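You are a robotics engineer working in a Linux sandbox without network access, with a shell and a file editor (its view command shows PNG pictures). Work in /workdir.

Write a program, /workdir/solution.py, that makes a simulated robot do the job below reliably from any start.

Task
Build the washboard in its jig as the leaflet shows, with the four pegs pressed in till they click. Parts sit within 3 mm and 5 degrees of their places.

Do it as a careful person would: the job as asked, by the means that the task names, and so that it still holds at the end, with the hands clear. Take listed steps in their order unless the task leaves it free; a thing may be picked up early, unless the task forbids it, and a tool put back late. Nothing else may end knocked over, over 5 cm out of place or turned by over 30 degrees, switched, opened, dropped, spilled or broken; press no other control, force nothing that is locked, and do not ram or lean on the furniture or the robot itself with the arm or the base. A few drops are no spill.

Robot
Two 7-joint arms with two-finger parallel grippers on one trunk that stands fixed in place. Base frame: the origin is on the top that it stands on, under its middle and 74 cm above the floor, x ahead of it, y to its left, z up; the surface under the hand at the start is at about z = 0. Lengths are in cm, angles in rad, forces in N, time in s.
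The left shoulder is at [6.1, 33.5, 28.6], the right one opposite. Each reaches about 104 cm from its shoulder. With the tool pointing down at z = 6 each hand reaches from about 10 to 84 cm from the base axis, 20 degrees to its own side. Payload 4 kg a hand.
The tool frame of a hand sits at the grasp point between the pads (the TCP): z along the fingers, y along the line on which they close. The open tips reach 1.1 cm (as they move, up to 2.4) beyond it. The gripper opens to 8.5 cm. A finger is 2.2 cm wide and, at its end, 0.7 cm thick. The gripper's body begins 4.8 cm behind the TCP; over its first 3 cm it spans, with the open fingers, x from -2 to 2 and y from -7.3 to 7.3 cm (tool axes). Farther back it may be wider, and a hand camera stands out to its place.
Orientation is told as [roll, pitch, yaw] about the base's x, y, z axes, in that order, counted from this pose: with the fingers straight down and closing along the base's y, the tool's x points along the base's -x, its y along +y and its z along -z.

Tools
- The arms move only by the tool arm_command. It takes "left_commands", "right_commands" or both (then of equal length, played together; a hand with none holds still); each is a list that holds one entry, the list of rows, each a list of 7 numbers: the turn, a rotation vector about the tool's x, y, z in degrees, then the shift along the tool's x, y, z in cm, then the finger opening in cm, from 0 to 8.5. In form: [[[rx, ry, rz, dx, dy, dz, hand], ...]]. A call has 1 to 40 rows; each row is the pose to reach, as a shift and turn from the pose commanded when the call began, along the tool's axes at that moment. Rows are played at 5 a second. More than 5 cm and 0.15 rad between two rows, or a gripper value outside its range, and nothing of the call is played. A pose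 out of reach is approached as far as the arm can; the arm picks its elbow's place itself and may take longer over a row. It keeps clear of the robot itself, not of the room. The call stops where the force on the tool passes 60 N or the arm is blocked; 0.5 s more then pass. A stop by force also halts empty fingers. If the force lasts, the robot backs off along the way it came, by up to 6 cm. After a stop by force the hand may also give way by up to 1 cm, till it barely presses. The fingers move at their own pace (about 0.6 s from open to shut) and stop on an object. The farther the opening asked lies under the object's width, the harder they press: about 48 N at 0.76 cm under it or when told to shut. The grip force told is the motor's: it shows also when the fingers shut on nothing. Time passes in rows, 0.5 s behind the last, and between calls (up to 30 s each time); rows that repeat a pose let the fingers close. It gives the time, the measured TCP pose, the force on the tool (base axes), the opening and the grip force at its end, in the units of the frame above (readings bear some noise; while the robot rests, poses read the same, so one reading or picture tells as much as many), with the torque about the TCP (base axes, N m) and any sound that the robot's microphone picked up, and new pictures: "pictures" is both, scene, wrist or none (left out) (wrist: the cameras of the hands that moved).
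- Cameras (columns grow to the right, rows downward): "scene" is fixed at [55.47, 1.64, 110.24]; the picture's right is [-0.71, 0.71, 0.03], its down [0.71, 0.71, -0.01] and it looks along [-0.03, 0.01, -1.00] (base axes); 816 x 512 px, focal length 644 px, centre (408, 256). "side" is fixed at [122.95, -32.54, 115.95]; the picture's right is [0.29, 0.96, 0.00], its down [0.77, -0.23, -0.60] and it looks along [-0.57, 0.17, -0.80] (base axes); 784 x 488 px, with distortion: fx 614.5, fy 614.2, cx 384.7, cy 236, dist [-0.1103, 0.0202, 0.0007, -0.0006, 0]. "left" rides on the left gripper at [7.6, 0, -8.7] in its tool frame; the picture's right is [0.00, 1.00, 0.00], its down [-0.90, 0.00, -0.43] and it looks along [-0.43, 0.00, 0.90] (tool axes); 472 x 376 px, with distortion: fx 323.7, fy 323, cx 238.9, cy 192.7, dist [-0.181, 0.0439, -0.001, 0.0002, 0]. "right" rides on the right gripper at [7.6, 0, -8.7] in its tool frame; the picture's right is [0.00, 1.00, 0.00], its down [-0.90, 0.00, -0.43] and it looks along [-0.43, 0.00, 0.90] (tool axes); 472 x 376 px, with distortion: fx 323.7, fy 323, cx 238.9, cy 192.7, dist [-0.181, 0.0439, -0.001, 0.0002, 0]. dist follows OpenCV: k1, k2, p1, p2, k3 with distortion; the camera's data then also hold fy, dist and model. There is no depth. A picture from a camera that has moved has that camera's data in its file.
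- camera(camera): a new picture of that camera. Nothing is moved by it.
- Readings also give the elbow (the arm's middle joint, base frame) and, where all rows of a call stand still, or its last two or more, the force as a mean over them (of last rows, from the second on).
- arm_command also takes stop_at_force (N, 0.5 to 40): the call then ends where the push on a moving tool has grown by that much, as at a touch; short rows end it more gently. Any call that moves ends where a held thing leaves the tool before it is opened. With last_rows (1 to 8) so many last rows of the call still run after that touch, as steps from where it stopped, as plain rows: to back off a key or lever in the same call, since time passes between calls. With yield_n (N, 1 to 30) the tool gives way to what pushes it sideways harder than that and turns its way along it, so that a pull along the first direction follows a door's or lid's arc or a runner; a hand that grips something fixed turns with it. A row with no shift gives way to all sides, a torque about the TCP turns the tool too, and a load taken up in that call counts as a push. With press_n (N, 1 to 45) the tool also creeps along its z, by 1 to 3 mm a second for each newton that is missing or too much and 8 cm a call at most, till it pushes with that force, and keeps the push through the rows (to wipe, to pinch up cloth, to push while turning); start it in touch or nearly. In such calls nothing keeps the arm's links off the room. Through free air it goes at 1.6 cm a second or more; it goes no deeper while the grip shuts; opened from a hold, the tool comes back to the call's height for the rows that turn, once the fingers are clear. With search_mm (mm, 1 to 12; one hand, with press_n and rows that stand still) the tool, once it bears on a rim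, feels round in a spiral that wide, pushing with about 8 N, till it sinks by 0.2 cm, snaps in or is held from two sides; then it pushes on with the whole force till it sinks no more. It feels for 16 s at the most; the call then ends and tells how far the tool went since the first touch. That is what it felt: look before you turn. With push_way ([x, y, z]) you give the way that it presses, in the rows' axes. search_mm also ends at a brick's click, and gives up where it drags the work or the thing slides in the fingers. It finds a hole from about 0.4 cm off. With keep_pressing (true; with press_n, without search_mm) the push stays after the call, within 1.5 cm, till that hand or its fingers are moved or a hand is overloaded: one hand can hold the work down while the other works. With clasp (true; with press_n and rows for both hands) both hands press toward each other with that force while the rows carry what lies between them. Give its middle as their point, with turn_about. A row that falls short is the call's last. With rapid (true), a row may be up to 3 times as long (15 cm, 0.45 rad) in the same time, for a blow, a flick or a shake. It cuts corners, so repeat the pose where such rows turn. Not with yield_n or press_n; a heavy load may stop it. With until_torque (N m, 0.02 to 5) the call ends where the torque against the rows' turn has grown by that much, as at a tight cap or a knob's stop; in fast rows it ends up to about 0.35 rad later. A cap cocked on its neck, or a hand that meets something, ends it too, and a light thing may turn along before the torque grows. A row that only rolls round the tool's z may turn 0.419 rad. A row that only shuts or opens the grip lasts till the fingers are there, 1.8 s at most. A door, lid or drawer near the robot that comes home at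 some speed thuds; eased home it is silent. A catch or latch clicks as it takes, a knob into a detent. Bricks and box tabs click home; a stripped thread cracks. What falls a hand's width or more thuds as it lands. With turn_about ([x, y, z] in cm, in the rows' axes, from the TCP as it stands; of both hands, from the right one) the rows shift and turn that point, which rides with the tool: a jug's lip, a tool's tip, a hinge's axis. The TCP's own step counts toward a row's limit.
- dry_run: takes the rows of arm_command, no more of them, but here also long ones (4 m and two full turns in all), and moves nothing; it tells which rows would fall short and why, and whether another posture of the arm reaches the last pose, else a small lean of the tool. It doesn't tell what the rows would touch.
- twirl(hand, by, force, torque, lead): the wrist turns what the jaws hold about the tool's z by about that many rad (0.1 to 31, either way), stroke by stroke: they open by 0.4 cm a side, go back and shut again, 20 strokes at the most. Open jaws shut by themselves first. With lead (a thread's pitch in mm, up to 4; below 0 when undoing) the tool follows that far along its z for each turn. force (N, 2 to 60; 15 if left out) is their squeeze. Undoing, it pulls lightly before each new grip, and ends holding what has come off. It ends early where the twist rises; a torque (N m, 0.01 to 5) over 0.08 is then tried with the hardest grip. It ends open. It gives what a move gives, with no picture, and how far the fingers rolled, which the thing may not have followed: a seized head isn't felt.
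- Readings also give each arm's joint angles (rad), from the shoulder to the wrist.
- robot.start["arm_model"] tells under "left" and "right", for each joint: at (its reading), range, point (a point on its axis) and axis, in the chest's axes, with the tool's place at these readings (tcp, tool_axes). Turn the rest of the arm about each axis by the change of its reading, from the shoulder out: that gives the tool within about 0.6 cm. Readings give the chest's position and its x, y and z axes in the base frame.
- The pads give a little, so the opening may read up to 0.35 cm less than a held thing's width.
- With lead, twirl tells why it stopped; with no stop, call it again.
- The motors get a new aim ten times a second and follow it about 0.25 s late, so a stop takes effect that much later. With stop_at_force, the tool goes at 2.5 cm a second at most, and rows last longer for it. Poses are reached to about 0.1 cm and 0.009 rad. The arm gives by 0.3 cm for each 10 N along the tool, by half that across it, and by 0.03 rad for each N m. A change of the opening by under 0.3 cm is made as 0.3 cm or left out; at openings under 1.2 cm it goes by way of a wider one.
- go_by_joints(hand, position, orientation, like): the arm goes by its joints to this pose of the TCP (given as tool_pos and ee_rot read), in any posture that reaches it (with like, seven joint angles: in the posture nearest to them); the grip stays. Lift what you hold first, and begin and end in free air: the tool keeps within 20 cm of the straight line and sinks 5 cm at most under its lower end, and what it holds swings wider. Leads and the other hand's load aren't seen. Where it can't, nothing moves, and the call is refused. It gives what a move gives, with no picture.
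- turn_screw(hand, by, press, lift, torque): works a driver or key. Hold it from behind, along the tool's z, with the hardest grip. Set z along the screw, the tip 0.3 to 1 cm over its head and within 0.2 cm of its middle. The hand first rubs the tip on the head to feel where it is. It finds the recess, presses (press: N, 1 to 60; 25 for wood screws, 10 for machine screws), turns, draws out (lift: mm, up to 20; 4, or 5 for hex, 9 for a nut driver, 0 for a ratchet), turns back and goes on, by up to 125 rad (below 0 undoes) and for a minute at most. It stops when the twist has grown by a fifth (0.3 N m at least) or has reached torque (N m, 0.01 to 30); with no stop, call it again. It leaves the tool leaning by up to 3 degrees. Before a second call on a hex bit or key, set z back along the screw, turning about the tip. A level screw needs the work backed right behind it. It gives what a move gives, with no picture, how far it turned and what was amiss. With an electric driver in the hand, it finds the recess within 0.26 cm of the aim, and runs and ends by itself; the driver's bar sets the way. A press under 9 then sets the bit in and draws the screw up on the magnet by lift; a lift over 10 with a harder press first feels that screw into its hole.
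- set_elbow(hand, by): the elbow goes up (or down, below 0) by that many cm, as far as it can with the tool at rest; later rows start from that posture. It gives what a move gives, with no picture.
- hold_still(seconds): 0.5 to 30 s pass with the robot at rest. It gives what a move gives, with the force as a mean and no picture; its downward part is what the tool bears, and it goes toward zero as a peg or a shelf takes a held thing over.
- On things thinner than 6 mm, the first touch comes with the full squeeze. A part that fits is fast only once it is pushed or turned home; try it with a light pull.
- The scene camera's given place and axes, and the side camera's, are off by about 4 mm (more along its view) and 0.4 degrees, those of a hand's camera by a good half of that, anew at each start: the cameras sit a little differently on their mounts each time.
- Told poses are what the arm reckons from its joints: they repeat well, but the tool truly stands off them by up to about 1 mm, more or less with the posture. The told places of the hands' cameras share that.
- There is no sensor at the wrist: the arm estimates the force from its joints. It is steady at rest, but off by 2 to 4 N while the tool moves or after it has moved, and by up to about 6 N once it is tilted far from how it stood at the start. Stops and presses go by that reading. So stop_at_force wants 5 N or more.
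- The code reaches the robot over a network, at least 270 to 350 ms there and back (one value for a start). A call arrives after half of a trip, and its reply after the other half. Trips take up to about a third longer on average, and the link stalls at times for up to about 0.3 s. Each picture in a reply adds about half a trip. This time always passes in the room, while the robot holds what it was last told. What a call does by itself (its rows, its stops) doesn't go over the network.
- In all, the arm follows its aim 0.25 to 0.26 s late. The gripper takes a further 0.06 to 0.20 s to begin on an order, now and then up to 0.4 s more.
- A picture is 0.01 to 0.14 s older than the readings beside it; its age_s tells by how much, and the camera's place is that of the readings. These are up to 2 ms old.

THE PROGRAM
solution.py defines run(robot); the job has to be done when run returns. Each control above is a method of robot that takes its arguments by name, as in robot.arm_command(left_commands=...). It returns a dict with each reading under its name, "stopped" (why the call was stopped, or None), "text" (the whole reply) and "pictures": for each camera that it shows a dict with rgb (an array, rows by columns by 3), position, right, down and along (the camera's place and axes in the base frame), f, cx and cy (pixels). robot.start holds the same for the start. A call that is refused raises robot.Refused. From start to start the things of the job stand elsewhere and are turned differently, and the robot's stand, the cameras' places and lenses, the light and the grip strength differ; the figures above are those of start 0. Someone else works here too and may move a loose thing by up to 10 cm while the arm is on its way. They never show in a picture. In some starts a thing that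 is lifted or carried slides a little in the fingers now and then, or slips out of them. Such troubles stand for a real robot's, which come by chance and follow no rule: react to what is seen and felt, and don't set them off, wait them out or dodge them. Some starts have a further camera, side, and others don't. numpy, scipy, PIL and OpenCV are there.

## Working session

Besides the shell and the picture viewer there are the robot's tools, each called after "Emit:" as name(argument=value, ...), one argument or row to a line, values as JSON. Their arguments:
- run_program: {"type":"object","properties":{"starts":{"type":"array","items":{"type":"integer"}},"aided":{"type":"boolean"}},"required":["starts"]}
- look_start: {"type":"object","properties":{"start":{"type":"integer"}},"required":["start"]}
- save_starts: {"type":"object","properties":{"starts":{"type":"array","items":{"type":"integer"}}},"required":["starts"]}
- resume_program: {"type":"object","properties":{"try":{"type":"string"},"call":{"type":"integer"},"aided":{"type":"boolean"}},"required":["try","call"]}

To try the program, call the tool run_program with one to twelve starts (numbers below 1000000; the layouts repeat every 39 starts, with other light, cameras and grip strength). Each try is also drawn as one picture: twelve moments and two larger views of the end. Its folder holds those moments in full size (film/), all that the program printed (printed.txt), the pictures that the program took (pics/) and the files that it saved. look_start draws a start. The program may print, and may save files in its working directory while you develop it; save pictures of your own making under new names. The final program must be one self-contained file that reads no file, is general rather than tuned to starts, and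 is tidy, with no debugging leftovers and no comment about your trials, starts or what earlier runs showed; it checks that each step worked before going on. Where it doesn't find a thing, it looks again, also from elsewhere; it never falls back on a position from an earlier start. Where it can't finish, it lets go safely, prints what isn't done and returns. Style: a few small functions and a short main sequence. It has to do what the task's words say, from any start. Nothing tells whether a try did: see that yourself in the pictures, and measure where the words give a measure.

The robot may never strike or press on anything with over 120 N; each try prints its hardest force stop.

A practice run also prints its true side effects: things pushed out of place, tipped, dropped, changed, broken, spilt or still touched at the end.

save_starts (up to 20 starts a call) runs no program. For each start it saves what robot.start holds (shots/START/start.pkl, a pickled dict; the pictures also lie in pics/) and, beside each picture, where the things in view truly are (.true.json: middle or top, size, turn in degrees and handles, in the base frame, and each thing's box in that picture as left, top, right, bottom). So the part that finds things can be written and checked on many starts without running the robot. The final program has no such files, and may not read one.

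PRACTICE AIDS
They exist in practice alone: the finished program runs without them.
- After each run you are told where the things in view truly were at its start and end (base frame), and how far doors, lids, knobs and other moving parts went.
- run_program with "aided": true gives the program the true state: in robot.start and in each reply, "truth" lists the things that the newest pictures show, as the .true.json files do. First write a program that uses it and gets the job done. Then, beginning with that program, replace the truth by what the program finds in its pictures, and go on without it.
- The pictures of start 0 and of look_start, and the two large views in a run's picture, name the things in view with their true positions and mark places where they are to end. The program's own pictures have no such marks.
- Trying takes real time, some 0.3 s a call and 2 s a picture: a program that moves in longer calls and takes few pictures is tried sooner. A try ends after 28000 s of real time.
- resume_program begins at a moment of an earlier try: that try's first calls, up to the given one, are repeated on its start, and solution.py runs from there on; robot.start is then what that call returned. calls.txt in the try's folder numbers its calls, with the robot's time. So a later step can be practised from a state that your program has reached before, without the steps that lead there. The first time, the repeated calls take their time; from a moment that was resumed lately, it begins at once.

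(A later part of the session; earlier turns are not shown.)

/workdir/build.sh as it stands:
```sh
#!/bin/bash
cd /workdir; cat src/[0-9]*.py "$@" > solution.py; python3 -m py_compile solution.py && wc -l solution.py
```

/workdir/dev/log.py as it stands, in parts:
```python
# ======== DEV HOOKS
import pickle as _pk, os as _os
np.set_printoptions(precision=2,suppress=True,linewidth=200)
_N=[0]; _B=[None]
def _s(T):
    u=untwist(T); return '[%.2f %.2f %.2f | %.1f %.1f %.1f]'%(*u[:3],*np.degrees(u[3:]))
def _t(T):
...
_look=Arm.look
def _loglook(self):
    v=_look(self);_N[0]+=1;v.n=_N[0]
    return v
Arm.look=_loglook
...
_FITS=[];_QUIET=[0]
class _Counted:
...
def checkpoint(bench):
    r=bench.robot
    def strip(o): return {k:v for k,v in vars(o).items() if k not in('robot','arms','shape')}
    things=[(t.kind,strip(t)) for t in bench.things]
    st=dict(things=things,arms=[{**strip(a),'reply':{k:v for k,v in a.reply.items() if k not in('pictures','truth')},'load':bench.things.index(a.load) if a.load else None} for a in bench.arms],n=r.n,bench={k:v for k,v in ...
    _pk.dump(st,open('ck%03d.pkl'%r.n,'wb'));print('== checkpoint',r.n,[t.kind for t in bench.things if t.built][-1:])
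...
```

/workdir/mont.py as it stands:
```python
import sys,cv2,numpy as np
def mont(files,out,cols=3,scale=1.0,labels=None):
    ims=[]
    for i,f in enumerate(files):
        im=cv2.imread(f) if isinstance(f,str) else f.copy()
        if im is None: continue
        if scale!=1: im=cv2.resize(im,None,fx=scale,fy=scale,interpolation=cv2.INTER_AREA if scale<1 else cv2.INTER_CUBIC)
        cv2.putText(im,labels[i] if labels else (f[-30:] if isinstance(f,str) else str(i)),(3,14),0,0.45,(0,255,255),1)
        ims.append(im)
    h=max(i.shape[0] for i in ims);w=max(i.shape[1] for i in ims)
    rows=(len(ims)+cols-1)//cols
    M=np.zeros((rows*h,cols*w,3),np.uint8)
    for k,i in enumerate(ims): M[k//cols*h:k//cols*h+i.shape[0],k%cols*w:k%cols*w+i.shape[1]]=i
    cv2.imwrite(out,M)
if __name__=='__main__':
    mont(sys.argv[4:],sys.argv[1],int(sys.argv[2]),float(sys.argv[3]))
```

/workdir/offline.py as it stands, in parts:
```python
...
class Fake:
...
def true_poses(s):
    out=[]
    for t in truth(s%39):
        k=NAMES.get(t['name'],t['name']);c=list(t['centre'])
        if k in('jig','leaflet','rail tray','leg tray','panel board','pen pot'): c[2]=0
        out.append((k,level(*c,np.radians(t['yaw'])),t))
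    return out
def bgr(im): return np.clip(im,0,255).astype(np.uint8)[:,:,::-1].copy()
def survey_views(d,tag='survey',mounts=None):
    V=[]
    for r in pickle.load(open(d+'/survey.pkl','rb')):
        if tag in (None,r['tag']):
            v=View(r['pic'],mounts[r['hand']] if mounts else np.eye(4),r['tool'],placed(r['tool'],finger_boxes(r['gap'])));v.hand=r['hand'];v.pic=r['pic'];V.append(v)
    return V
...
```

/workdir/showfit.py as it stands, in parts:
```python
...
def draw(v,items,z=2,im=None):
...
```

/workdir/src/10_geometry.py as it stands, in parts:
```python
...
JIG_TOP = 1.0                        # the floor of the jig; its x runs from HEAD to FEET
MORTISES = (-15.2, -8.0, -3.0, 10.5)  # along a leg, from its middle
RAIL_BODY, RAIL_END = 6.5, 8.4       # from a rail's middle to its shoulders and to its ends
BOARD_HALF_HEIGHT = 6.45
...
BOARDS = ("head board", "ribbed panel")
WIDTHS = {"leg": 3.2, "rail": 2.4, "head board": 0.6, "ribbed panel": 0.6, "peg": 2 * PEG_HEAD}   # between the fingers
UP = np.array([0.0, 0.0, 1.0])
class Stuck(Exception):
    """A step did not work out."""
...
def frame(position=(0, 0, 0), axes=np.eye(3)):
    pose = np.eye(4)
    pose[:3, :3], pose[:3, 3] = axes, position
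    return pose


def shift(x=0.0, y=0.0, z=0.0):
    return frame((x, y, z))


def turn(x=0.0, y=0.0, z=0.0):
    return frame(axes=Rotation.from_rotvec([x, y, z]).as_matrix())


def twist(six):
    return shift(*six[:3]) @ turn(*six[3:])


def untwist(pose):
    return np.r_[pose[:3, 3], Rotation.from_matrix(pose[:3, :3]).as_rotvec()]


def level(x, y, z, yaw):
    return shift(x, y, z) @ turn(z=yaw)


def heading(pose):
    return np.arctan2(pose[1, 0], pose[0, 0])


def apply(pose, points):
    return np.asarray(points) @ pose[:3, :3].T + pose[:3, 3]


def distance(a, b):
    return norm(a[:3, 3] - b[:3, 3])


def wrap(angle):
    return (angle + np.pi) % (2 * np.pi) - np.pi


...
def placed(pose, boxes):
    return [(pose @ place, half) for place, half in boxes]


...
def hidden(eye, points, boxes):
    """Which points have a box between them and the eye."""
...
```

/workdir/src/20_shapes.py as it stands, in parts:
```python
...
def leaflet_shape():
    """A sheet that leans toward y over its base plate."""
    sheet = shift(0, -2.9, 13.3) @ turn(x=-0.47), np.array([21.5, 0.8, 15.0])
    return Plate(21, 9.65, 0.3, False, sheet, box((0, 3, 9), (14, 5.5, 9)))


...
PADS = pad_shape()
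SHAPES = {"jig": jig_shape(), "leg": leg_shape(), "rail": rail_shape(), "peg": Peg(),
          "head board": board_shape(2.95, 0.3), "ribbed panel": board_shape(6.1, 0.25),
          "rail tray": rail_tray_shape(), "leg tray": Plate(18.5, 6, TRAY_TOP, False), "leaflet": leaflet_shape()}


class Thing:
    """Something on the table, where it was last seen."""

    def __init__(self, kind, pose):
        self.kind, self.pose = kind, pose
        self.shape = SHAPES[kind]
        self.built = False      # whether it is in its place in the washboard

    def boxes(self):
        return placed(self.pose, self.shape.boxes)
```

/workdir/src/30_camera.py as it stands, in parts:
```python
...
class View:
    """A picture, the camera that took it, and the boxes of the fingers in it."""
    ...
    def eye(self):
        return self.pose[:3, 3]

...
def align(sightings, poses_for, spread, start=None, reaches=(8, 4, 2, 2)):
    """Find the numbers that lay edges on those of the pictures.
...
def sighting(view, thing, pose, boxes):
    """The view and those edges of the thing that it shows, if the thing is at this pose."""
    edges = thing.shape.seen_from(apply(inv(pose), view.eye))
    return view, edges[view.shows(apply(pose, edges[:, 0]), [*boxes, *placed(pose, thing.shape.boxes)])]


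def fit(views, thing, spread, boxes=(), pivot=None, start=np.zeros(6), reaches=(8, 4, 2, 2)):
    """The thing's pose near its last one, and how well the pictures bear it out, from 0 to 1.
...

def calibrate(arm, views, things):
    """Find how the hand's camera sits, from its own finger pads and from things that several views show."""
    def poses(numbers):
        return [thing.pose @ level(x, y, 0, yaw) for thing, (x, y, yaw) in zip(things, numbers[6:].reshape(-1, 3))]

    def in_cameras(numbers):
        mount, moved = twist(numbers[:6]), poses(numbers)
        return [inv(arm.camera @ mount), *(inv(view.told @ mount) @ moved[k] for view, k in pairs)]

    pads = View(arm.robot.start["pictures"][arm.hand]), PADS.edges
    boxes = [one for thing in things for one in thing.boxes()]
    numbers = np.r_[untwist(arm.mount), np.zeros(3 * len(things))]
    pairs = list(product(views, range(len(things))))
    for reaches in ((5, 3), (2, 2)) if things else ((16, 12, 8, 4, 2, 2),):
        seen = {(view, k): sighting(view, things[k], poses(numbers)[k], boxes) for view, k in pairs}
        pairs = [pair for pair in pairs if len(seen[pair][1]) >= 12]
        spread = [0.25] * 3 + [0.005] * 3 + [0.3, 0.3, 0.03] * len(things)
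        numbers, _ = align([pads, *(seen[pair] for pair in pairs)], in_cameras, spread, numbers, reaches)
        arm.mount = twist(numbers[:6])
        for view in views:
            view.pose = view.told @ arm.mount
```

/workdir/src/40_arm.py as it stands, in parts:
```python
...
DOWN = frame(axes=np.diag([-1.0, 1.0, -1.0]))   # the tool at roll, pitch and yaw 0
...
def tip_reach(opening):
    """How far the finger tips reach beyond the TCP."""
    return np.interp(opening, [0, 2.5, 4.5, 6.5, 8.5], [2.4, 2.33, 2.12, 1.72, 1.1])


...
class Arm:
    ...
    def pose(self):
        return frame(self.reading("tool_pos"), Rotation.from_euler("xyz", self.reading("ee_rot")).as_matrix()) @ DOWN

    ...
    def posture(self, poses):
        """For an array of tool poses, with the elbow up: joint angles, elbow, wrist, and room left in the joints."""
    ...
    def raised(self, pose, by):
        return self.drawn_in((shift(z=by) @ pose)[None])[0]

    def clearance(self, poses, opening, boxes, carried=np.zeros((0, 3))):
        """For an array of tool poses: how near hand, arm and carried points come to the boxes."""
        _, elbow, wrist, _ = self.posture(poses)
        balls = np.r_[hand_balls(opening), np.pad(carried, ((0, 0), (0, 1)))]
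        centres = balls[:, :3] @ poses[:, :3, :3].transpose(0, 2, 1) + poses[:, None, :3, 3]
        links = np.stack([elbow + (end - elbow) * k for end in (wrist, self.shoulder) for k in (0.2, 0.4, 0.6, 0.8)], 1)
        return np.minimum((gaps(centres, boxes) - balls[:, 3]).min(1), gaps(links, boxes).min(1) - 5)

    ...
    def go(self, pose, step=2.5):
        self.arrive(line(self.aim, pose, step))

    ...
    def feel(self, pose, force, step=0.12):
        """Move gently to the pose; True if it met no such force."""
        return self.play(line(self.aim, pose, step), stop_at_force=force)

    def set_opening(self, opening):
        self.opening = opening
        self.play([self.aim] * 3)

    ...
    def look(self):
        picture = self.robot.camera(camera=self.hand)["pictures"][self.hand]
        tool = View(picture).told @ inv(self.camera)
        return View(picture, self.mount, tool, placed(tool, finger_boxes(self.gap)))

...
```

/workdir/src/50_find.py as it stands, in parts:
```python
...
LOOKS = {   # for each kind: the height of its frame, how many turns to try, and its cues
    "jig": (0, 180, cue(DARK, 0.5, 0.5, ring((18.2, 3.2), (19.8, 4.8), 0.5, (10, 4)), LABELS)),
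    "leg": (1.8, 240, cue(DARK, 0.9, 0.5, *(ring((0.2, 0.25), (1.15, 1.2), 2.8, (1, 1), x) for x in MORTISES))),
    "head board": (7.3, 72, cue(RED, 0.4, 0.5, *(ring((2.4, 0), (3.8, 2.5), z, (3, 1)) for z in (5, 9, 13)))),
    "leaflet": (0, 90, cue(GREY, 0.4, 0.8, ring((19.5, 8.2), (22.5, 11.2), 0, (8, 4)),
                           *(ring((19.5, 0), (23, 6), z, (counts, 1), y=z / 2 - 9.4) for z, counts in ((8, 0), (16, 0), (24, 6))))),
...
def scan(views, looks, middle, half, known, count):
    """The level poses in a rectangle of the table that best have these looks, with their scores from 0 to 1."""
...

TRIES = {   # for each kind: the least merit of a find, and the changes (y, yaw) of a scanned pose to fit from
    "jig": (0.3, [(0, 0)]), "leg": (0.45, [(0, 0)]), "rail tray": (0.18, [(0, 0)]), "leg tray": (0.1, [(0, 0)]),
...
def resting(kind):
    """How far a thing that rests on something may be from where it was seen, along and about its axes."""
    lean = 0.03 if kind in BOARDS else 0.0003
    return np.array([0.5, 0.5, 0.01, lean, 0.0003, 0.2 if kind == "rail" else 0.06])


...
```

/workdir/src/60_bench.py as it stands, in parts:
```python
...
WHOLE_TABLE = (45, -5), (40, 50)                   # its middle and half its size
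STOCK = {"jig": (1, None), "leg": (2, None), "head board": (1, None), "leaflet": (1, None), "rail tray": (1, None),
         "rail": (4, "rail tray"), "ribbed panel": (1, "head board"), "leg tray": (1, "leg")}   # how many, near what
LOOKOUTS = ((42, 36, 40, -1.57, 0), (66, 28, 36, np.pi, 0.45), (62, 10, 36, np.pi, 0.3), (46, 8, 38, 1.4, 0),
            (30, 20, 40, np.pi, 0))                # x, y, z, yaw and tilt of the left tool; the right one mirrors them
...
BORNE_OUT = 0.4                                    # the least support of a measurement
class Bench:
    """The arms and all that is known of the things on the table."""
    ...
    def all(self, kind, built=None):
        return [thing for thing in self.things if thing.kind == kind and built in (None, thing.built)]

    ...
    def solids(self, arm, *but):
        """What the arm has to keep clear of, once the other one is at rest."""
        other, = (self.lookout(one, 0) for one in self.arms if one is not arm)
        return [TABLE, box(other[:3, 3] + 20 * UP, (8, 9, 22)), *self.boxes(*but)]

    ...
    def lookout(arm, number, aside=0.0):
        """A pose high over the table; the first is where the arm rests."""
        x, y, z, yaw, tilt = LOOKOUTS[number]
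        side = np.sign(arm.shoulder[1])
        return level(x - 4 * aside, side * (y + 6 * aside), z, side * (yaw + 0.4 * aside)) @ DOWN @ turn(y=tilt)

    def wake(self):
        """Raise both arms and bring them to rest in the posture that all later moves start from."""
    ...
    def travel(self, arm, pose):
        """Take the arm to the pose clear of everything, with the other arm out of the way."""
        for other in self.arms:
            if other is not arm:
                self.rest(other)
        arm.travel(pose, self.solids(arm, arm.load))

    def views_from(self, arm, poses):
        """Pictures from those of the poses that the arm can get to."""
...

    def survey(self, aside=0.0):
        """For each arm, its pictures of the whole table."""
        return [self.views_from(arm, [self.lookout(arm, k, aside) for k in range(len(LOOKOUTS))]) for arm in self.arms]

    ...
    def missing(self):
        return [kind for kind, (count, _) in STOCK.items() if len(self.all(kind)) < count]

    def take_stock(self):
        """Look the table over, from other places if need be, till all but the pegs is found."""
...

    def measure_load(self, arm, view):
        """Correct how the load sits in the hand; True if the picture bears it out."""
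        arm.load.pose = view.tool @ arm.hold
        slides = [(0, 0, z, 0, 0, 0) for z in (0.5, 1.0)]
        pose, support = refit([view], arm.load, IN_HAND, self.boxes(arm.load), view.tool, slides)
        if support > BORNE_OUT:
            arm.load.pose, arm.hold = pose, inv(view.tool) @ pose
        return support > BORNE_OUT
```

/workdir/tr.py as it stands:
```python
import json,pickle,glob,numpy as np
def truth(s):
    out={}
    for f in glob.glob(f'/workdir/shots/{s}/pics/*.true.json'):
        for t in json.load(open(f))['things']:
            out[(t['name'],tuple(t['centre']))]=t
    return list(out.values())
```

```bash
cd /workdir; python3 - <<'E'
from offline import *
for s in range(39):
    for k,p,t in true_poses(s):
        if k in('leg','rail','head board','ribbed panel') and (t.get('tilt',0)>0.5 and k=='leg' or t.get('tilt',0)>3 or (k=='leg' and abs(t['centre'][2]-1.8)>.05)): print(s,k,t['centre'],t.get('tilt'),t['foot_top_z'])
E
cat > t_stock.py <<'E'
from offline import *
from multiprocessing import Pool
def job(d):
    s=int(d.split('start')[1]);r=Fake(s);t0=time.time()
    if os.path.exists(d+'/start.pkl'): r.start=pickle.load(open(d+'/start.pkl','rb'))
    b=Bench(r)
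    for a in b.arms: calibrate(a,[],[])
    V=survey_views(d,mounts={a.hand:a.mount for a in b.arms});n=[0]
    def sv(aside=0):
        n[0]+=1;return [[v for v in V if v.hand==a.hand] for a in b.arms]
    b.survey=sv;b.take_stock();T=true_poses(s);out=[]
    for t in b.things:
        tp=[p for k,p,_ in T if k==t.kind]
        if not tp: out.append(t.kind[:4]+' ?');continue
        p=min(tp,key=lambda p:distance(p,t.pose));e=distance(p,t.pose);m=2 if t.kind in('rail','leg tray',*BOARDS) else 1
        y=np.degrees(wrap(m*(heading(p)-heading(t.pose)))/m)
        out.append('%s %.1f/%.0f%s'%(t.kind[:4],e,y,'!!!' if e>.7 or abs(y)>5 else ''))
    return '%d n%d missing%s %.0fs | '%(s,n[0],b.missing(),time.time()-t0)+' '.join(o for o in out if '!' in o or '?' in o or len(sys.argv)>2)
with Pool(2) as P:
    for o in P.imap(job,sorted(glob.glob('runs/%s*'%sys.argv[1]))): print(o)
E
OMP_NUM_THREADS=1 python3 t_stock.py '01[45]'
```

```text
7 leg [67.0, 0.1, 1.7] 10 [0.0, 3.4]
20 leg [67.4, 1.3, 1.6] 10 [0.0, 3.2]
22 leg [66.4, 4.9, 1.4] 18 [0.0, 2.9]
29 leg [59.0, 6.6, 1.7] 13 [0.0, 3.4]
0 n1 missing[] 16s | 
11 n1 missing[] 17s | 
17 n1 missing[] 16s | head 0.2/-6!!! ribb 1.1/-0!!!
23 n1 missing[] 16s | 
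3 n1 missing[] 16s | 
5 n1 missing[] 16s | leaf ?
1 n1 missing[] 16s | head 0.3/-6!!!
10 n2 missing[] 17s | rail 0.0/-6!!!
13 n1 missing[] 17s | 
14 n1 missing[] 15s | 
15 n1 missing[] 17s | rail 0.1/-5!!!
16 n3 missing['jig'] 20s | leg  13.6/0!!!
18 n1 missing[] 17s | head 0.2/-6!!!
2 n1 missing[] 17s | 
4 n1 missing[] 17s | 
7 n1 missing[] 17s | head 0.3/-7!!!
8 n1 missing[] 16s | leaf ?
9 n1 missing[] 16s | 
```

```bash
cd /workdir && python3 - <<'E'
from offline import *
d='runs/015_start16';r=Fake(16);r.start=pickle.load(open(d+'/start.pkl','rb'));b=Bench(r)
for a in b.arms: calibrate(a,[],[]);print(untwist(a.mount)*[1,1,1,1e3,1e3,1e3])
V=survey_views(d,mounts={a.hand:a.mount for a in b.arms})
for k in('jig','leg'):
  for c,sc in scan(V,LOOKS[k],*WHOLE_TABLE,[],4): print(k,c[:2,3],np.degrees(heading(c)),sc,fit(V,Thing(k,c),resting(k))[1])
mont([bgr(v.pic['rgb']) for v in V],'v/a.png',4,.7,[v.hand+str(i%5) for i,v in enumerate(V)])
E
```

```text
[-0.12  0.04 -0.25 -1.92 -1.32 -1.33]
[-0.03 -0.24 -0.24 -0.9  -0.79  0.38]
jig [46. -3.] 89.99999999999999 0.67936915 0.38203856801885966
jig [46.    1.67] -92.00000000000006 0.48623914 0.18978711632559778
jig [46.   -7.33] 88.0 0.45891467 0.33080448274726976
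jig [61. -1.] -80.00000000000003 0.45813066 0.09180907233857491
leg [57. -3.] 89.99999999999999 0.986079 0.6619351032887564
leg [66.    0.33] -79.50000000000001 0.9831716 0.595201835582149
leg [ 57.   -26.33] -91.50000000000003 0.5385884 0.41073057954569986
leg [66.33 -2.  ] 99.0 0.53733516 0.48427896210896726
```

View /workdir/v/a.png

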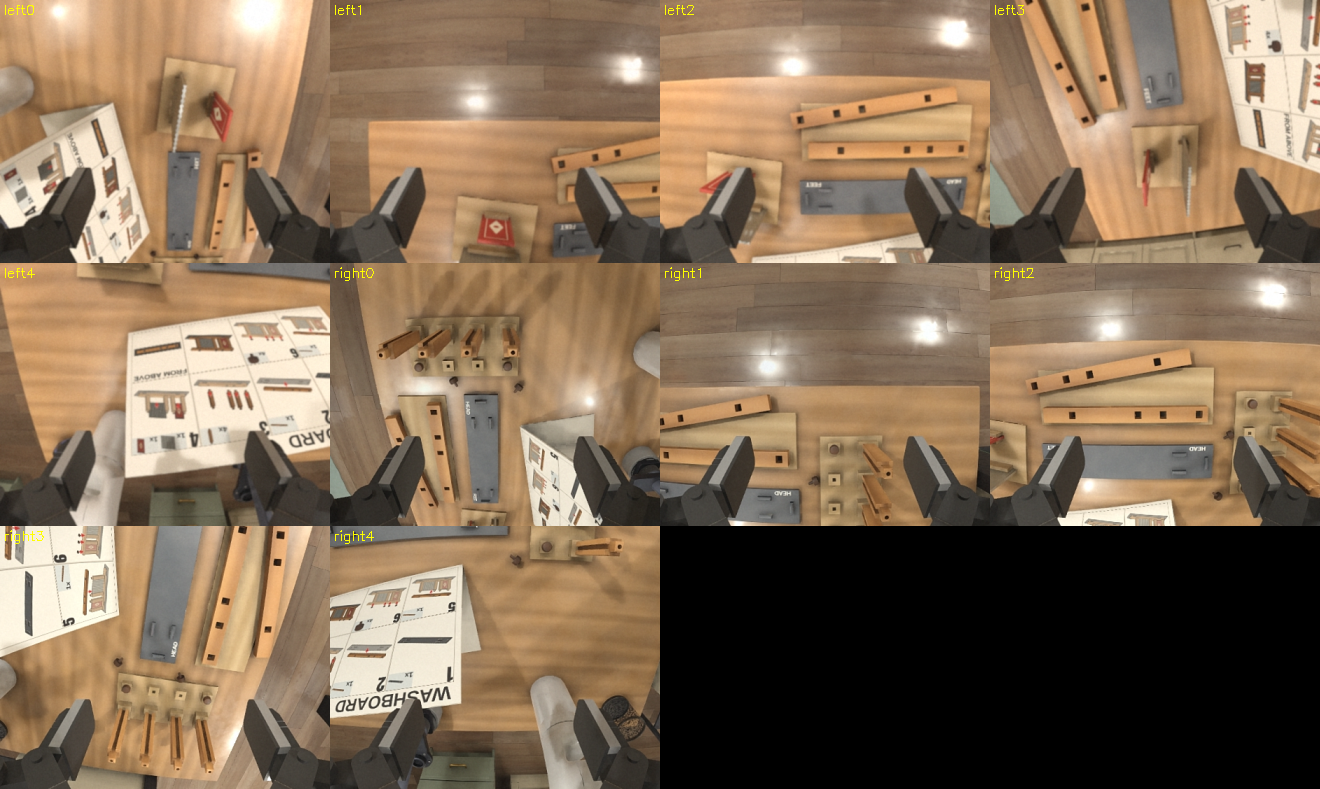

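```bash
cd /workdir && python3 - <<'E'
from offline import *
from showfit import draw
d='runs/015_start16';r=Fake(16);r.start=pickle.load(open(d+'/start.pkl','rb'));b=Bench(r)
for a in b.arms: calibrate(a,[],[])
V=survey_views(d,mounts={a.hand:a.mount for a in b.arms})
for c,sc in scan(V,LOOKS['leg'],*WHOLE_TABLE,[],10):
    p,sup=fit(V,Thing('leg',c),resting('leg'));print(c[:2,3],np.degrees(heading(c)).round(),sc.round(2),p[:2,3],sup.round(2))
T=[Thing(k,p) for k,p,t in true_poses(16) if k in('jig','leg')]
print([t.pose[:3,3] for t in T])
for a in b.arms:
    calibrate(a,[v for v in V if v.hand==a.hand],[t for t in T if t.kind=='leg']);print(untwist(a.mount)*[1,1,1,1e3,1e3,1e3])
for t in T:
    for vs in (V,V[:5],V[5:]):
        p,sup=fit(vs,t,resting(t.kind),[b for o in T if o is not t for b in o.boxes()]);print(t.kind,untwist(inv(t.pose)@p),sup.round(2))
    t.pose=fit(V,t,resting(t.kind))[0]
mont([draw(V[i],[(t,t.pose,[]) for t in T]) for i in (2,7)],'v/a.png',2,.8)
E
```

```text
[57. -3.] 90.0 0.99 [57.13 -3.07] 0.66
[66.    0.33] -80.0 0.98 [65.93  0.4 ] 0.6
[ 57.   -26.33] -92.0 0.54 [ 57.05 -26.27] 0.41
[66.33 -2.  ] 99.0 0.54 [66.29 -2.06] 0.48
[55. -8.] -134.0 0.52 [55.2  -8.09] 0.27
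[57.   -0.67] -88.0 0.52 [57.03 -0.59] 0.39
[ 57.33 -14.  ] -90.0 0.51 [ 57.12 -14.06] 0.3
[ 65.67 -11.67] -141.0 0.51 [ 65.32 -11.8 ] 0.2
[72.  9.] 6.0 0.51 [72.34  9.04] 0.13
[67.67  5.33] 46.0 0.51 [67.45  5.45] 0.22
[array([46., -3.,  0.]), array([65.7,  0.3,  1.8]), array([57. , -3.1,  1.8])]
[-0.14  0.01 -0.25 -4.66  0.1  -0.96]
[-0.01 -0.28 -0.15 -1.32 -2.83  0.62]
jig [ 0.01 -0.08 -0.   -0.   -0.   -0.  ] 0.57
jig [ 0.   -0.11 -0.   -0.   -0.   -0.  ] 0.61
jig [ 0.06 -0.04 -0.   -0.    0.    0.  ] 0.59
leg [-0.07  0.13 -0.01 -0.   -0.   -0.  ] 0.91
leg [-0.05  0.2  -0.    0.   -0.   -0.  ] 0.87
leg [-0.07  0.08  0.   -0.    0.   -0.  ] 0.98
leg [ 0.02 -0.13 -0.01  0.   -0.    0.01] 0.95
leg [ 0.01 -0.17  0.   -0.    0.    0.01] 0.91
leg [ 0.02 -0.1  -0.    0.   -0.    0.01] 1.0
```

View /workdir/v/a.png

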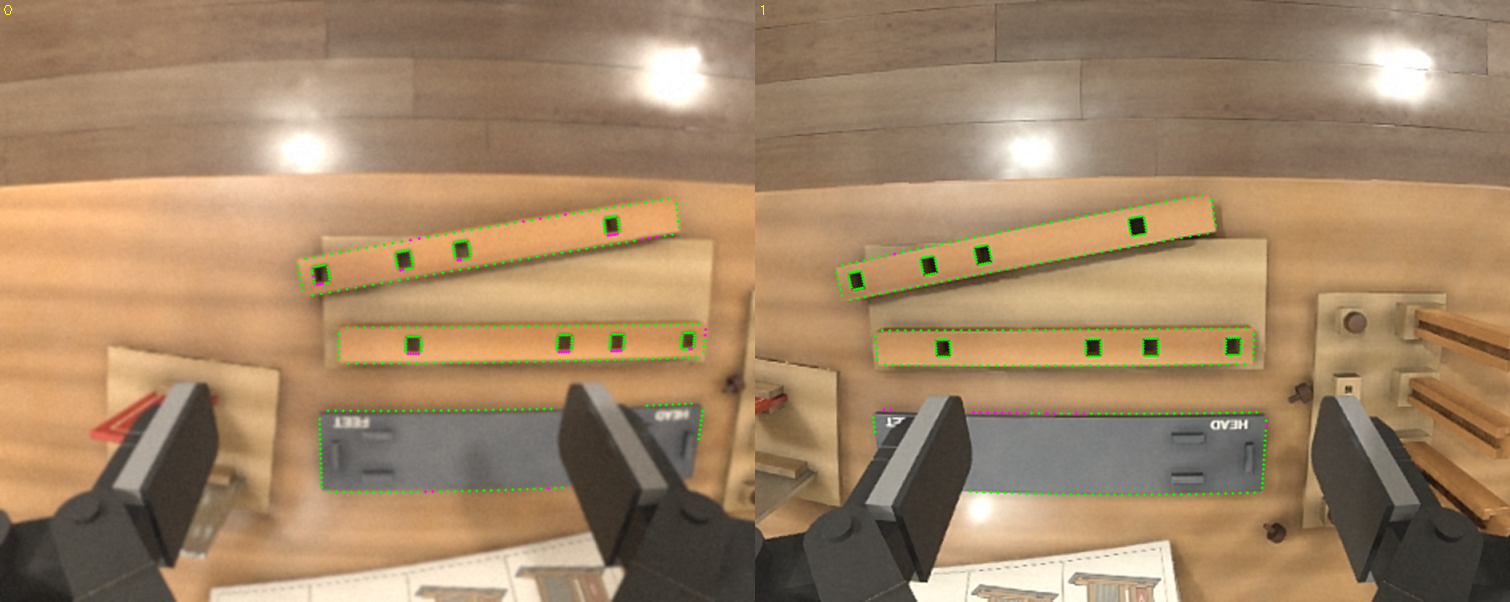

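```bash
cd /workdir && python3 - <<'E'
p='src/30_camera.py';s=open(p).read()
a=s.index('def calibrate(');s=s[:a]+'''def calibrate(arm, views, things):
    """Find how the hand's camera sits, from its own finger pads and from things that several views show."""
    def poses(numbers):
        return [thing.pose @ twist(six) for thing, six in zip(things, numbers[6:].reshape(-1, 6))]

    def in_cameras(numbers):
        mount, moved = twist(numbers[:6]), poses(numbers)
        return [inv(arm.camera @ mount), *(inv(view.told @ mount) @ moved[k] for view, k in pairs)]

    pads = View(arm.robot.start["pictures"][arm.hand]), PADS.edges
    boxes = [one for thing in things for one in thing.boxes()]
    spread = np.concatenate([[0.25] * 3, [0.005] * 3, *(thing.spread for thing in things)])
    numbers = np.r_[untwist(arm.mount), np.zeros(6 * len(things))]
    pairs = list(product(views, range(len(things))))
    for reaches in ((5, 3), (2, 2)) if things else ((16, 12, 8, 4, 2, 2),):
        seen = {(view, k): sighting(view, things[k], poses(numbers)[k], boxes) for view, k in pairs}
        pairs = [pair for pair in pairs if len(seen[pair][1]) >= 12]
        numbers, _ = align([pads, *(seen[pair] for pair in pairs)], in_cameras, spread, numbers, reaches)
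        arm.mount = twist(numbers[:6])
        for view in views:
            view.pose = view.told @ arm.mount


'''
open(p,'w').write(s)
p='src/20_shapes.py';s=open(p).read()
a=s.index('class Thing');s=s[:a]+'''FLAT = (0.5, 0.5, 0.01, 0.0003, 0.0003, 0.06)   # how far a thing may be from where it was seen, along and about its axes
SPREADS = {"leg": (0.5, 0.5, 0.2, 0.1, 0.01, 0.06), "rail": (0.5, 0.5, 0.01, 0.01, 0.01, 0.2),
           "head board": (0.5, 0.5, 0.01, 0.03, 0.0003, 0.1), "ribbed panel": (0.5, 0.5, 0.01, 0.03, 0.0003, 0.1)}


class Thing:
    """Something on the table, where it was last seen."""

    def __init__(self, kind, pose):
        self.kind, self.pose = kind, pose
        self.shape = SHAPES[kind]
        self.built = False      # whether it is in its place in the washboard

    @property
    def spread(self):
        return np.array(FLAT if self.built else SPREADS.get(self.kind, FLAT))

    def boxes(self):
        return placed(self.pose, self.shape.boxes)


'''
s=s.replace('''"leaflet": leaflet_shape()}


FLAT''','''"leaflet": leaflet_shape()}
FLAT''')
open(p,'w').write(s)
p='src/50_find.py';s=open(p).read()
a=s.index('TRIES = {');s=s[:a]+'''SWAYS = [(0, y, 0, 0, 0, yaw) for y, yaw in product((-1.2, 0, 1.2), (-0.15, 0, 0.15))]
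TRIES = {   # for each kind: the least merit of a find, and the changes of a pose to start a fit from
    "jig": (0.25, []), "leg": (0.4, [(0, 0, -0.3, roll, 0, 0) for roll in (-0.25, 0.25)]),
    "rail tray": (0.18, []), "leg tray": (0.15, []), "leaflet": (0.15, SWAYS[1::6]),
    "rail": (0.22, [(0, 0, 0, 0, 0, k * np.pi / 6) for k in range(1, 6)]),
    "head board": (0.25, SWAYS), "ribbed panel": (0.18, SWAYS),
}


def best_fit(views, kind, pose, boxes):
    """The best of the fits that start at the pose and around it."""
    things = [Thing(kind, pose @ twist(np.array(change, float))) for change in (np.zeros(6), *TRIES[kind][1])]
    return max((fit(views, thing, thing.spread, boxes) for thing in things), key=lambda result: result[1])


def find(views, kind, middle, half, known):
    """The things of a kind in a rectangle of the table, the surest first."""
    finds = []
    for rough, score in scan(views, LOOKS[kind], middle, half, known, 10):
        pose, support = best_fit(views, kind, rough, known)
        finds.append((score * support, Thing(kind, pose)))
    things = []
    for merit, thing in sorted(finds, key=lambda pair: -pair[0]):
        if merit > TRIES[kind][0] and all(distance(thing.pose, other.pose) > 2.2 for other in things):
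            things.append(thing)
    return things


'''
open(p,'w').write(s)

p='src/60_bench.py';s=open(p).read()
a=s.index('STOCK = ');b=s.index('LOOKOUTS = ')
s=s[:a]+'''COUNTS = {"leg": 2, "rail": 4, "peg": 4}           # of all other kinds there is one
'''+s[b:]
a=s.index('    def survey(');b=s.index('    def measure_load')
s=s[:a]+'''    def missing(self, kind):
        return COUNTS.get(kind, 1) - len(self.all(kind))

    def search(self, views, kind):
        """Add the things of a kind that are still missing, as far as the pictures show them."""
        near = [(thing.pose[:2, 3], (15, 15)) for thing in self.all("head board", False) if kind == "ribbed panel"]
        for region in (*near, WHOLE_TABLE):
            if self.missing(kind):
                self.things += find(views, kind, *region, self.boxes())[:self.missing(kind)]

    def survey(self, kinds):
        """Look the table over, again from other places if need be, till the things of these kinds are found."""
        for aside in (0, 1, -0.5):
            seen = {arm: self.views_from(arm, [self.lookout(arm, k, aside) for k in range(len(LOOKOUTS))])
                    for arm in self.arms}
            for kind in kinds:
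                self.search(sum(seen.values(), []), kind)
                if kind in ("leg", "rail") and not self.all(kind, True):
                    for arm, views in seen.items():
                        calibrate(arm, views, [*self.all("leg"), *self.all("rail"), *self.all("jig")])
            if not any(map(self.missing, kinds)):
                break
        return sum(seen.values(), [])

    def measure(self, views, thing, spread=None):
        """Correct the pose of a thing that has hardly moved; True if the pictures bear it out."""
        pose, support = refit(views, thing, thing.spread if spread is None else spread, self.boxes(thing))
        if support > BORNE_OUT:
            thing.pose = pose
        return support > BORNE_OUT

'''+s[b:]
open(p,'w').write(s)
E
cat > src/70_work.py <<'E'
# ---------------------------------------------------------------- moving a part

SPARE = 1.2                                        # how much wider than a part the fingers are beside it
EITHER_WAY = [np.eye(4), turn(z=np.pi)]


class Seat:
    """A place for a part: what bears it, its pose on those, the turns that fit as well, and how deep it goes in."""

    def __init__(self, kind, supports, where, turns, depth):
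        self.kind, self.supports, self.where, self.turns, self.depth = kind, supports, where, turns, depth


def grasps(kind):
    """Ways to take a part: tool poses in its frame, each with what speaks against it."""
    tips = shift(z=-tip_reach(WIDTHS[kind]))
    if kind == "leg":
        return [(shift(x, z=-0.6) @ way @ DOWN @ tips, 0.1 * abs(x)) for x in (0, -1.5, 1.5, -3, 3) for way in EITHER_WAY]
    top = RAIL_END - 3.3 if kind == "rail" else BOARD_HALF_HEIGHT - 1.0
    return [(shift(z=top) @ way @ DOWN @ turn(y=tilt), abs(tilt)) for way in EITHER_WAY for tilt in (0, -0.25, 0.25)]


def plan(bench, parts, seat):
    """The best part for the seat, with the arm, the grasp and the turn in the seat; None if there is no way."""
    options = []
    for part, arm, (grasp, cost), way in product(parts, bench.arms, grasps(seat.kind), seat.turns):
        take, put = part.pose @ grasp, seat.where() @ way @ grasp
        room = arm.posture(np.array([take, shift(z=4) @ take, put, shift(z=seat.depth + 1) @ put]))[3].min()
        if room > 0:
            foot = apply(seat.where(), [(x, 0, -4.5) for x in (-1.3, 1.3)])
            blind = seat.kind == "rail" and hidden((put @ arm.camera)[:3, 3] + 2 * UP, foot, bench.boxes(part)).mean()
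            options.append((cost + 2 * blind - min(room, 0.6), part, arm, grasp, way, np.array([take, put])))
    for _, part, arm, grasp, way, poses in sorted(options, key=lambda option: option[0]):
        if arm.clearance(poses, WIDTHS[seat.kind] + SPARE, bench.solids(arm, part)).min() > 0.05:
            return part, arm, grasp, way
    return None


def look_over(bench, arm, pose, height):
    """Two pictures from above a tool pose, one from each side."""
    across = np.cross(pose[:3, 0], UP) / norm(pose[:2, 0])
    sides = [arm.raised(frame(side * across) @ pose, height) for side in (-4, 4)]
    return bench.views_from(arm, sorted(sides, key=lambda side: distance(side, arm.aim)))


def approach(bench, seat):
    """Choose a loose part for the seat, and go and measure it; gives the plan for it."""
    measured = []
    while True:
        choice = plan(bench, measured or bench.all(seat.kind, False), seat)
        if choice is None:
            raise Stuck(f"there is no {seat.kind} that a hand can take to its place")
        if measured:
            return choice
        part, arm, grasp, _ = choice
        arm.opening = 6.5
        views = look_over(bench, arm, part.pose @ grasp, 9)
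        part.pose, support = best_fit(views, part.kind, part.pose, bench.boxes(part))
        if support < BORNE_OUT:
            raise Stuck(f"the {part.kind} is not where it was")
        measured = [part]


def pick(bench, part, arm, grasp):
    """Close the fingers on the part and lift it clear of its holder."""
    width, take = WIDTHS[part.kind], part.pose @ grasp
    arm.opening = width + SPARE
    bench.travel(arm, arm.raised(take, 7))
    if not bench.measure([arm.look()], part, part.spread * [1, 1, 0.01, 0.01, 0.01, 0.3]):
        raise Stuck(f"the {part.kind} is not where it was")
    take = part.pose @ grasp
    if not arm.feel(take, 10, step=0.4):
        raise Stuck(f"the fingers met something beside the {part.kind}")
    arm.set_opening(0)
    if abs(arm.gap - width + 0.1) > 0.3:
        raise Stuck(f"the fingers missed the {part.kind}")
    square = untwist(inv(arm.pose) @ take) * [1, 0, 1, 0, 1, 0]     # the pads centre the part and set it square
    arm.load, arm.hold = part, twist(square) @ inv(grasp)
    if not arm.feel(shift(z=4) @ arm.aim, 30, step=0.5):
        raise Stuck(f"the {part.kind} does not come free")


def check_load(bench, arm, view):
    if not bench.measure_load(arm, view):
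        raise Stuck(f"the {arm.load.kind} has turned in the hand")


def insert(bench, arm, seat, way):
    """Lower the load into its seat; if it catches, lift it, measure anew and try a little to one side."""
    def tool(height, aside=(0, 0)):
        return shift(z=height) @ seat.where() @ shift(*aside) @ way @ inv(arm.hold)

    for aside in ((0, 0), (0, 0), (0.15, 0), (-0.15, 0), (0, 0.15), (0, -0.15)):
        views = look_over(bench, arm, tool(0), seat.depth + 3)
        check_load(bench, arm, views[-1])
        if not all([bench.measure(views, support) for support in seat.supports]):
            raise Stuck(f"what is to bear the {seat.kind} is not where it was")
        bench.travel(arm, tool(seat.depth + 0.8, aside))
        check_load(bench, arm, arm.look())
        arm.go(tool(seat.depth + 0.3, aside))
        entry = max(seat.depth - 2.5, 0)
        if arm.feel(tool(entry - 0.1, aside), 12, step=0.15) and (not entry or arm.feel(tool(-0.1), 18, step=0.3)):
            return
        check_load(bench, arm, arm.look())
        if arm.load.pose[2, 3] - seat.where()[2, 3] < 0.25:
            return
        arm.go(shift(z=seat.depth + 1 + seat.where()[2, 3] - arm.load.pose[2, 3]) @ arm.aim, step=1)
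    raise Stuck(f"the {seat.kind} does not go into its place")


def release(arm):
    part, arm.load = arm.load, None
    arm.set_opening(WIDTHS[part.kind] + SPARE)
    arm.go(shift(z=6) @ arm.aim)


def put_in(bench, seat):
    """Bring a loose part into the seat and see that it sits; gives the part."""
    part, arm, grasp, way = approach(bench, seat)
    pick(bench, part, arm, grasp)
    insert(bench, arm, seat, way)
    release(arm)
    part.pose, arm.opening = seat.where(), 6.5
    views = look_over(bench, arm, arm.aim, 3)
    seen = bench.measure(views, part, (0.3, 0.3, 0.2, 0.01, 0.01, 0.05))
    off = untwist(inv(seat.where()) @ part.pose)
    if not seen or norm(off[:3]) > 0.3 or norm(off[3:]) > 0.09:
        raise Stuck(f"the {part.kind} does not sit in its place")
    part.pose, part.built = seat.where() @ level(*off[:2], 0, off[5]), True
    return part


E
cat > src/90_main.py <<'E'
# ---------------------------------------------------------------- the job

WOOD = ("leg", "jig", "head board", "leaflet", "rail", "ribbed panel")


def in_jig(jig):
    return Seat("leg", [jig], lambda: jig.pose @ shift(z=JIG_TOP + 1), [np.eye(4)], 1.2)


def in_mortise(leg, x):
    return Seat("rail", [leg], lambda: leg.pose @ shift(x, z=1 + RAIL_BODY), EITHER_WAY, RAIL_END - RAIL_BODY)


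def along_rails(rails, spots, z):
    """The level pose whose x axis best has the rails at these spots."""
    places = np.array([rail.pose[:3, 3] for rail in rails])
    along = (spots - np.mean(spots)) @ places
    return level(*places.mean(0) + z * UP, np.arctan2(along[1], along[0])) @ shift(-np.mean(spots))


def in_grooves(kind, rails):
    return Seat(kind, rails, lambda: along_rails(rails, (-1, 1), BOARD_HALF_HEIGHT - RAIL_BODY), EITHER_WAY,
                RAIL_BODY + RAIL_END)


def on_tenons(rails):
    return Seat("leg", rails, lambda: along_rails(rails, MORTISES, RAIL_BODY + 1), [np.eye(4)], RAIL_END - RAIL_BODY)


def build(bench):
    """Do those steps of the leaflet that are still to do."""
    if not bench.all("leg", True):
        put_in(bench, in_jig(*bench.all("jig")))
    leg = min(bench.all("leg", True), key=lambda one: one.pose[2, 3])
    for x in MORTISES[len(bench.all("rail", True)):]:
        put_in(bench, in_mortise(leg, x))
    rails = sorted(bench.all("rail"), key=lambda rail: (inv(leg.pose) @ rail.pose)[0, 3])
    for kind, pair in zip(BOARDS, (rails[:2], rails[2:])):
        if not bench.all(kind, True):
            put_in(bench, in_grooves(kind, pair))
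    if bench.all("leg", False):
        put_in(bench, on_tenons(rails))


def run(robot):
    bench = Bench(robot)
    bench.wake()
    bench.survey(WOOD)
    try:
        build(bench)
    except Stuck as trouble:
        print(trouble)
E
python3 - <<'E'
p='/workdir/dev/log.py';s=open(p).read()
s+='''
_Bi=Bench.__init__
def _binit(self,robot): _Bi(self,_Counted(robot))
Bench.__init__=_binit
_put_in=put_in
def put_in(bench,seat,*a,**k):
    checkpoint(bench);print('#### put_in',seat.kind);return _put_in(bench,seat,*a,**k)
def _quiet(name):
    f=globals()[name]
    def g(*a,**k):
        _QUIET[0]+=1
        try: return f(*a,**k)
        finally: _QUIET[0]-=1
    globals()[name]=g
_quiet('find');_quiet('refit');_quiet('best_fit')
def _note(views,thing,pose,sup,boxes,pivot,spread,tag=''):
    if _QUIET[0]: return
    pv=thing.pose if pivot is None else pivot;_F[0]+=1
    print('    fit#%d %s%s %s views %s sup %.2f -> %s delta %s'%(_F[0],thing.kind,'' if pivot is None else ' INHAND',tag,[getattr(v,'n',0) for v in views],sup,_s(pose),_s(inv(pv)@pose@inv(thing.pose)@pv)))
    _FITS.append(dict(views=[getattr(v,'n',0) for v in views],kind=thing.kind,prior=thing.pose,pose=pose,sup=sup,spread=spread,boxes=list(boxes),pivot=pivot))
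    _pk.dump(_FITS,open('fits.pkl','wb'))
_refit=refit;_best=best_fit
def refit(views,thing,spread,boxes,pivot=None,starts=()):
    r=_refit(views,thing,spread,boxes,pivot,starts);_note(views,thing,*r,boxes,pivot,spread);return r
def best_fit(views,kind,pose,boxes):
    r=_best(views,kind,pose,boxes);_note(views,Thing(kind,pose),*r,boxes,None,None,'BEST');return r
_survey=Bench.survey
def _logsurvey(self,*a,**k):
    r=_survey(self,*a,**k)
    for t in self.things: print('  STOCK',t.kind,t.built,_s(t.pose))
    for a in self.arms: print('  mount',untwist(a.mount)*[1,1,1,1e3,1e3,1e3])
    return r
Bench.survey=_logsurvey
'''
s=s.replace('''    v=_look(self);_N[0]+=1;v.n=_N[0]
''','''    v=_look(self);_N[0]+=1;v.n=_N[0];v.saved=1
    _pk.dump(dict(pic=v.pic,mount=inv(v.told)@v.pose,tool=v.tool,fingers=v.fingers,hand=self.hand),open('view%03d.pkl'%v.n,'wb'))
''')
s=s.replace("import pickle as _pk, os as _os","import pickle as _pk, os as _os\n_print=print;_LOG=open('log.txt','w')\ndef print(*a,**k):\n    _print(*a,file=_LOG,flush=True)\n    if not str(a[0]).startswith((' ','==','##')): _print(*a)")
open(p,'w').write(s)
E
./build.sh dev/log.py
```

```text
1140 solution.py
```

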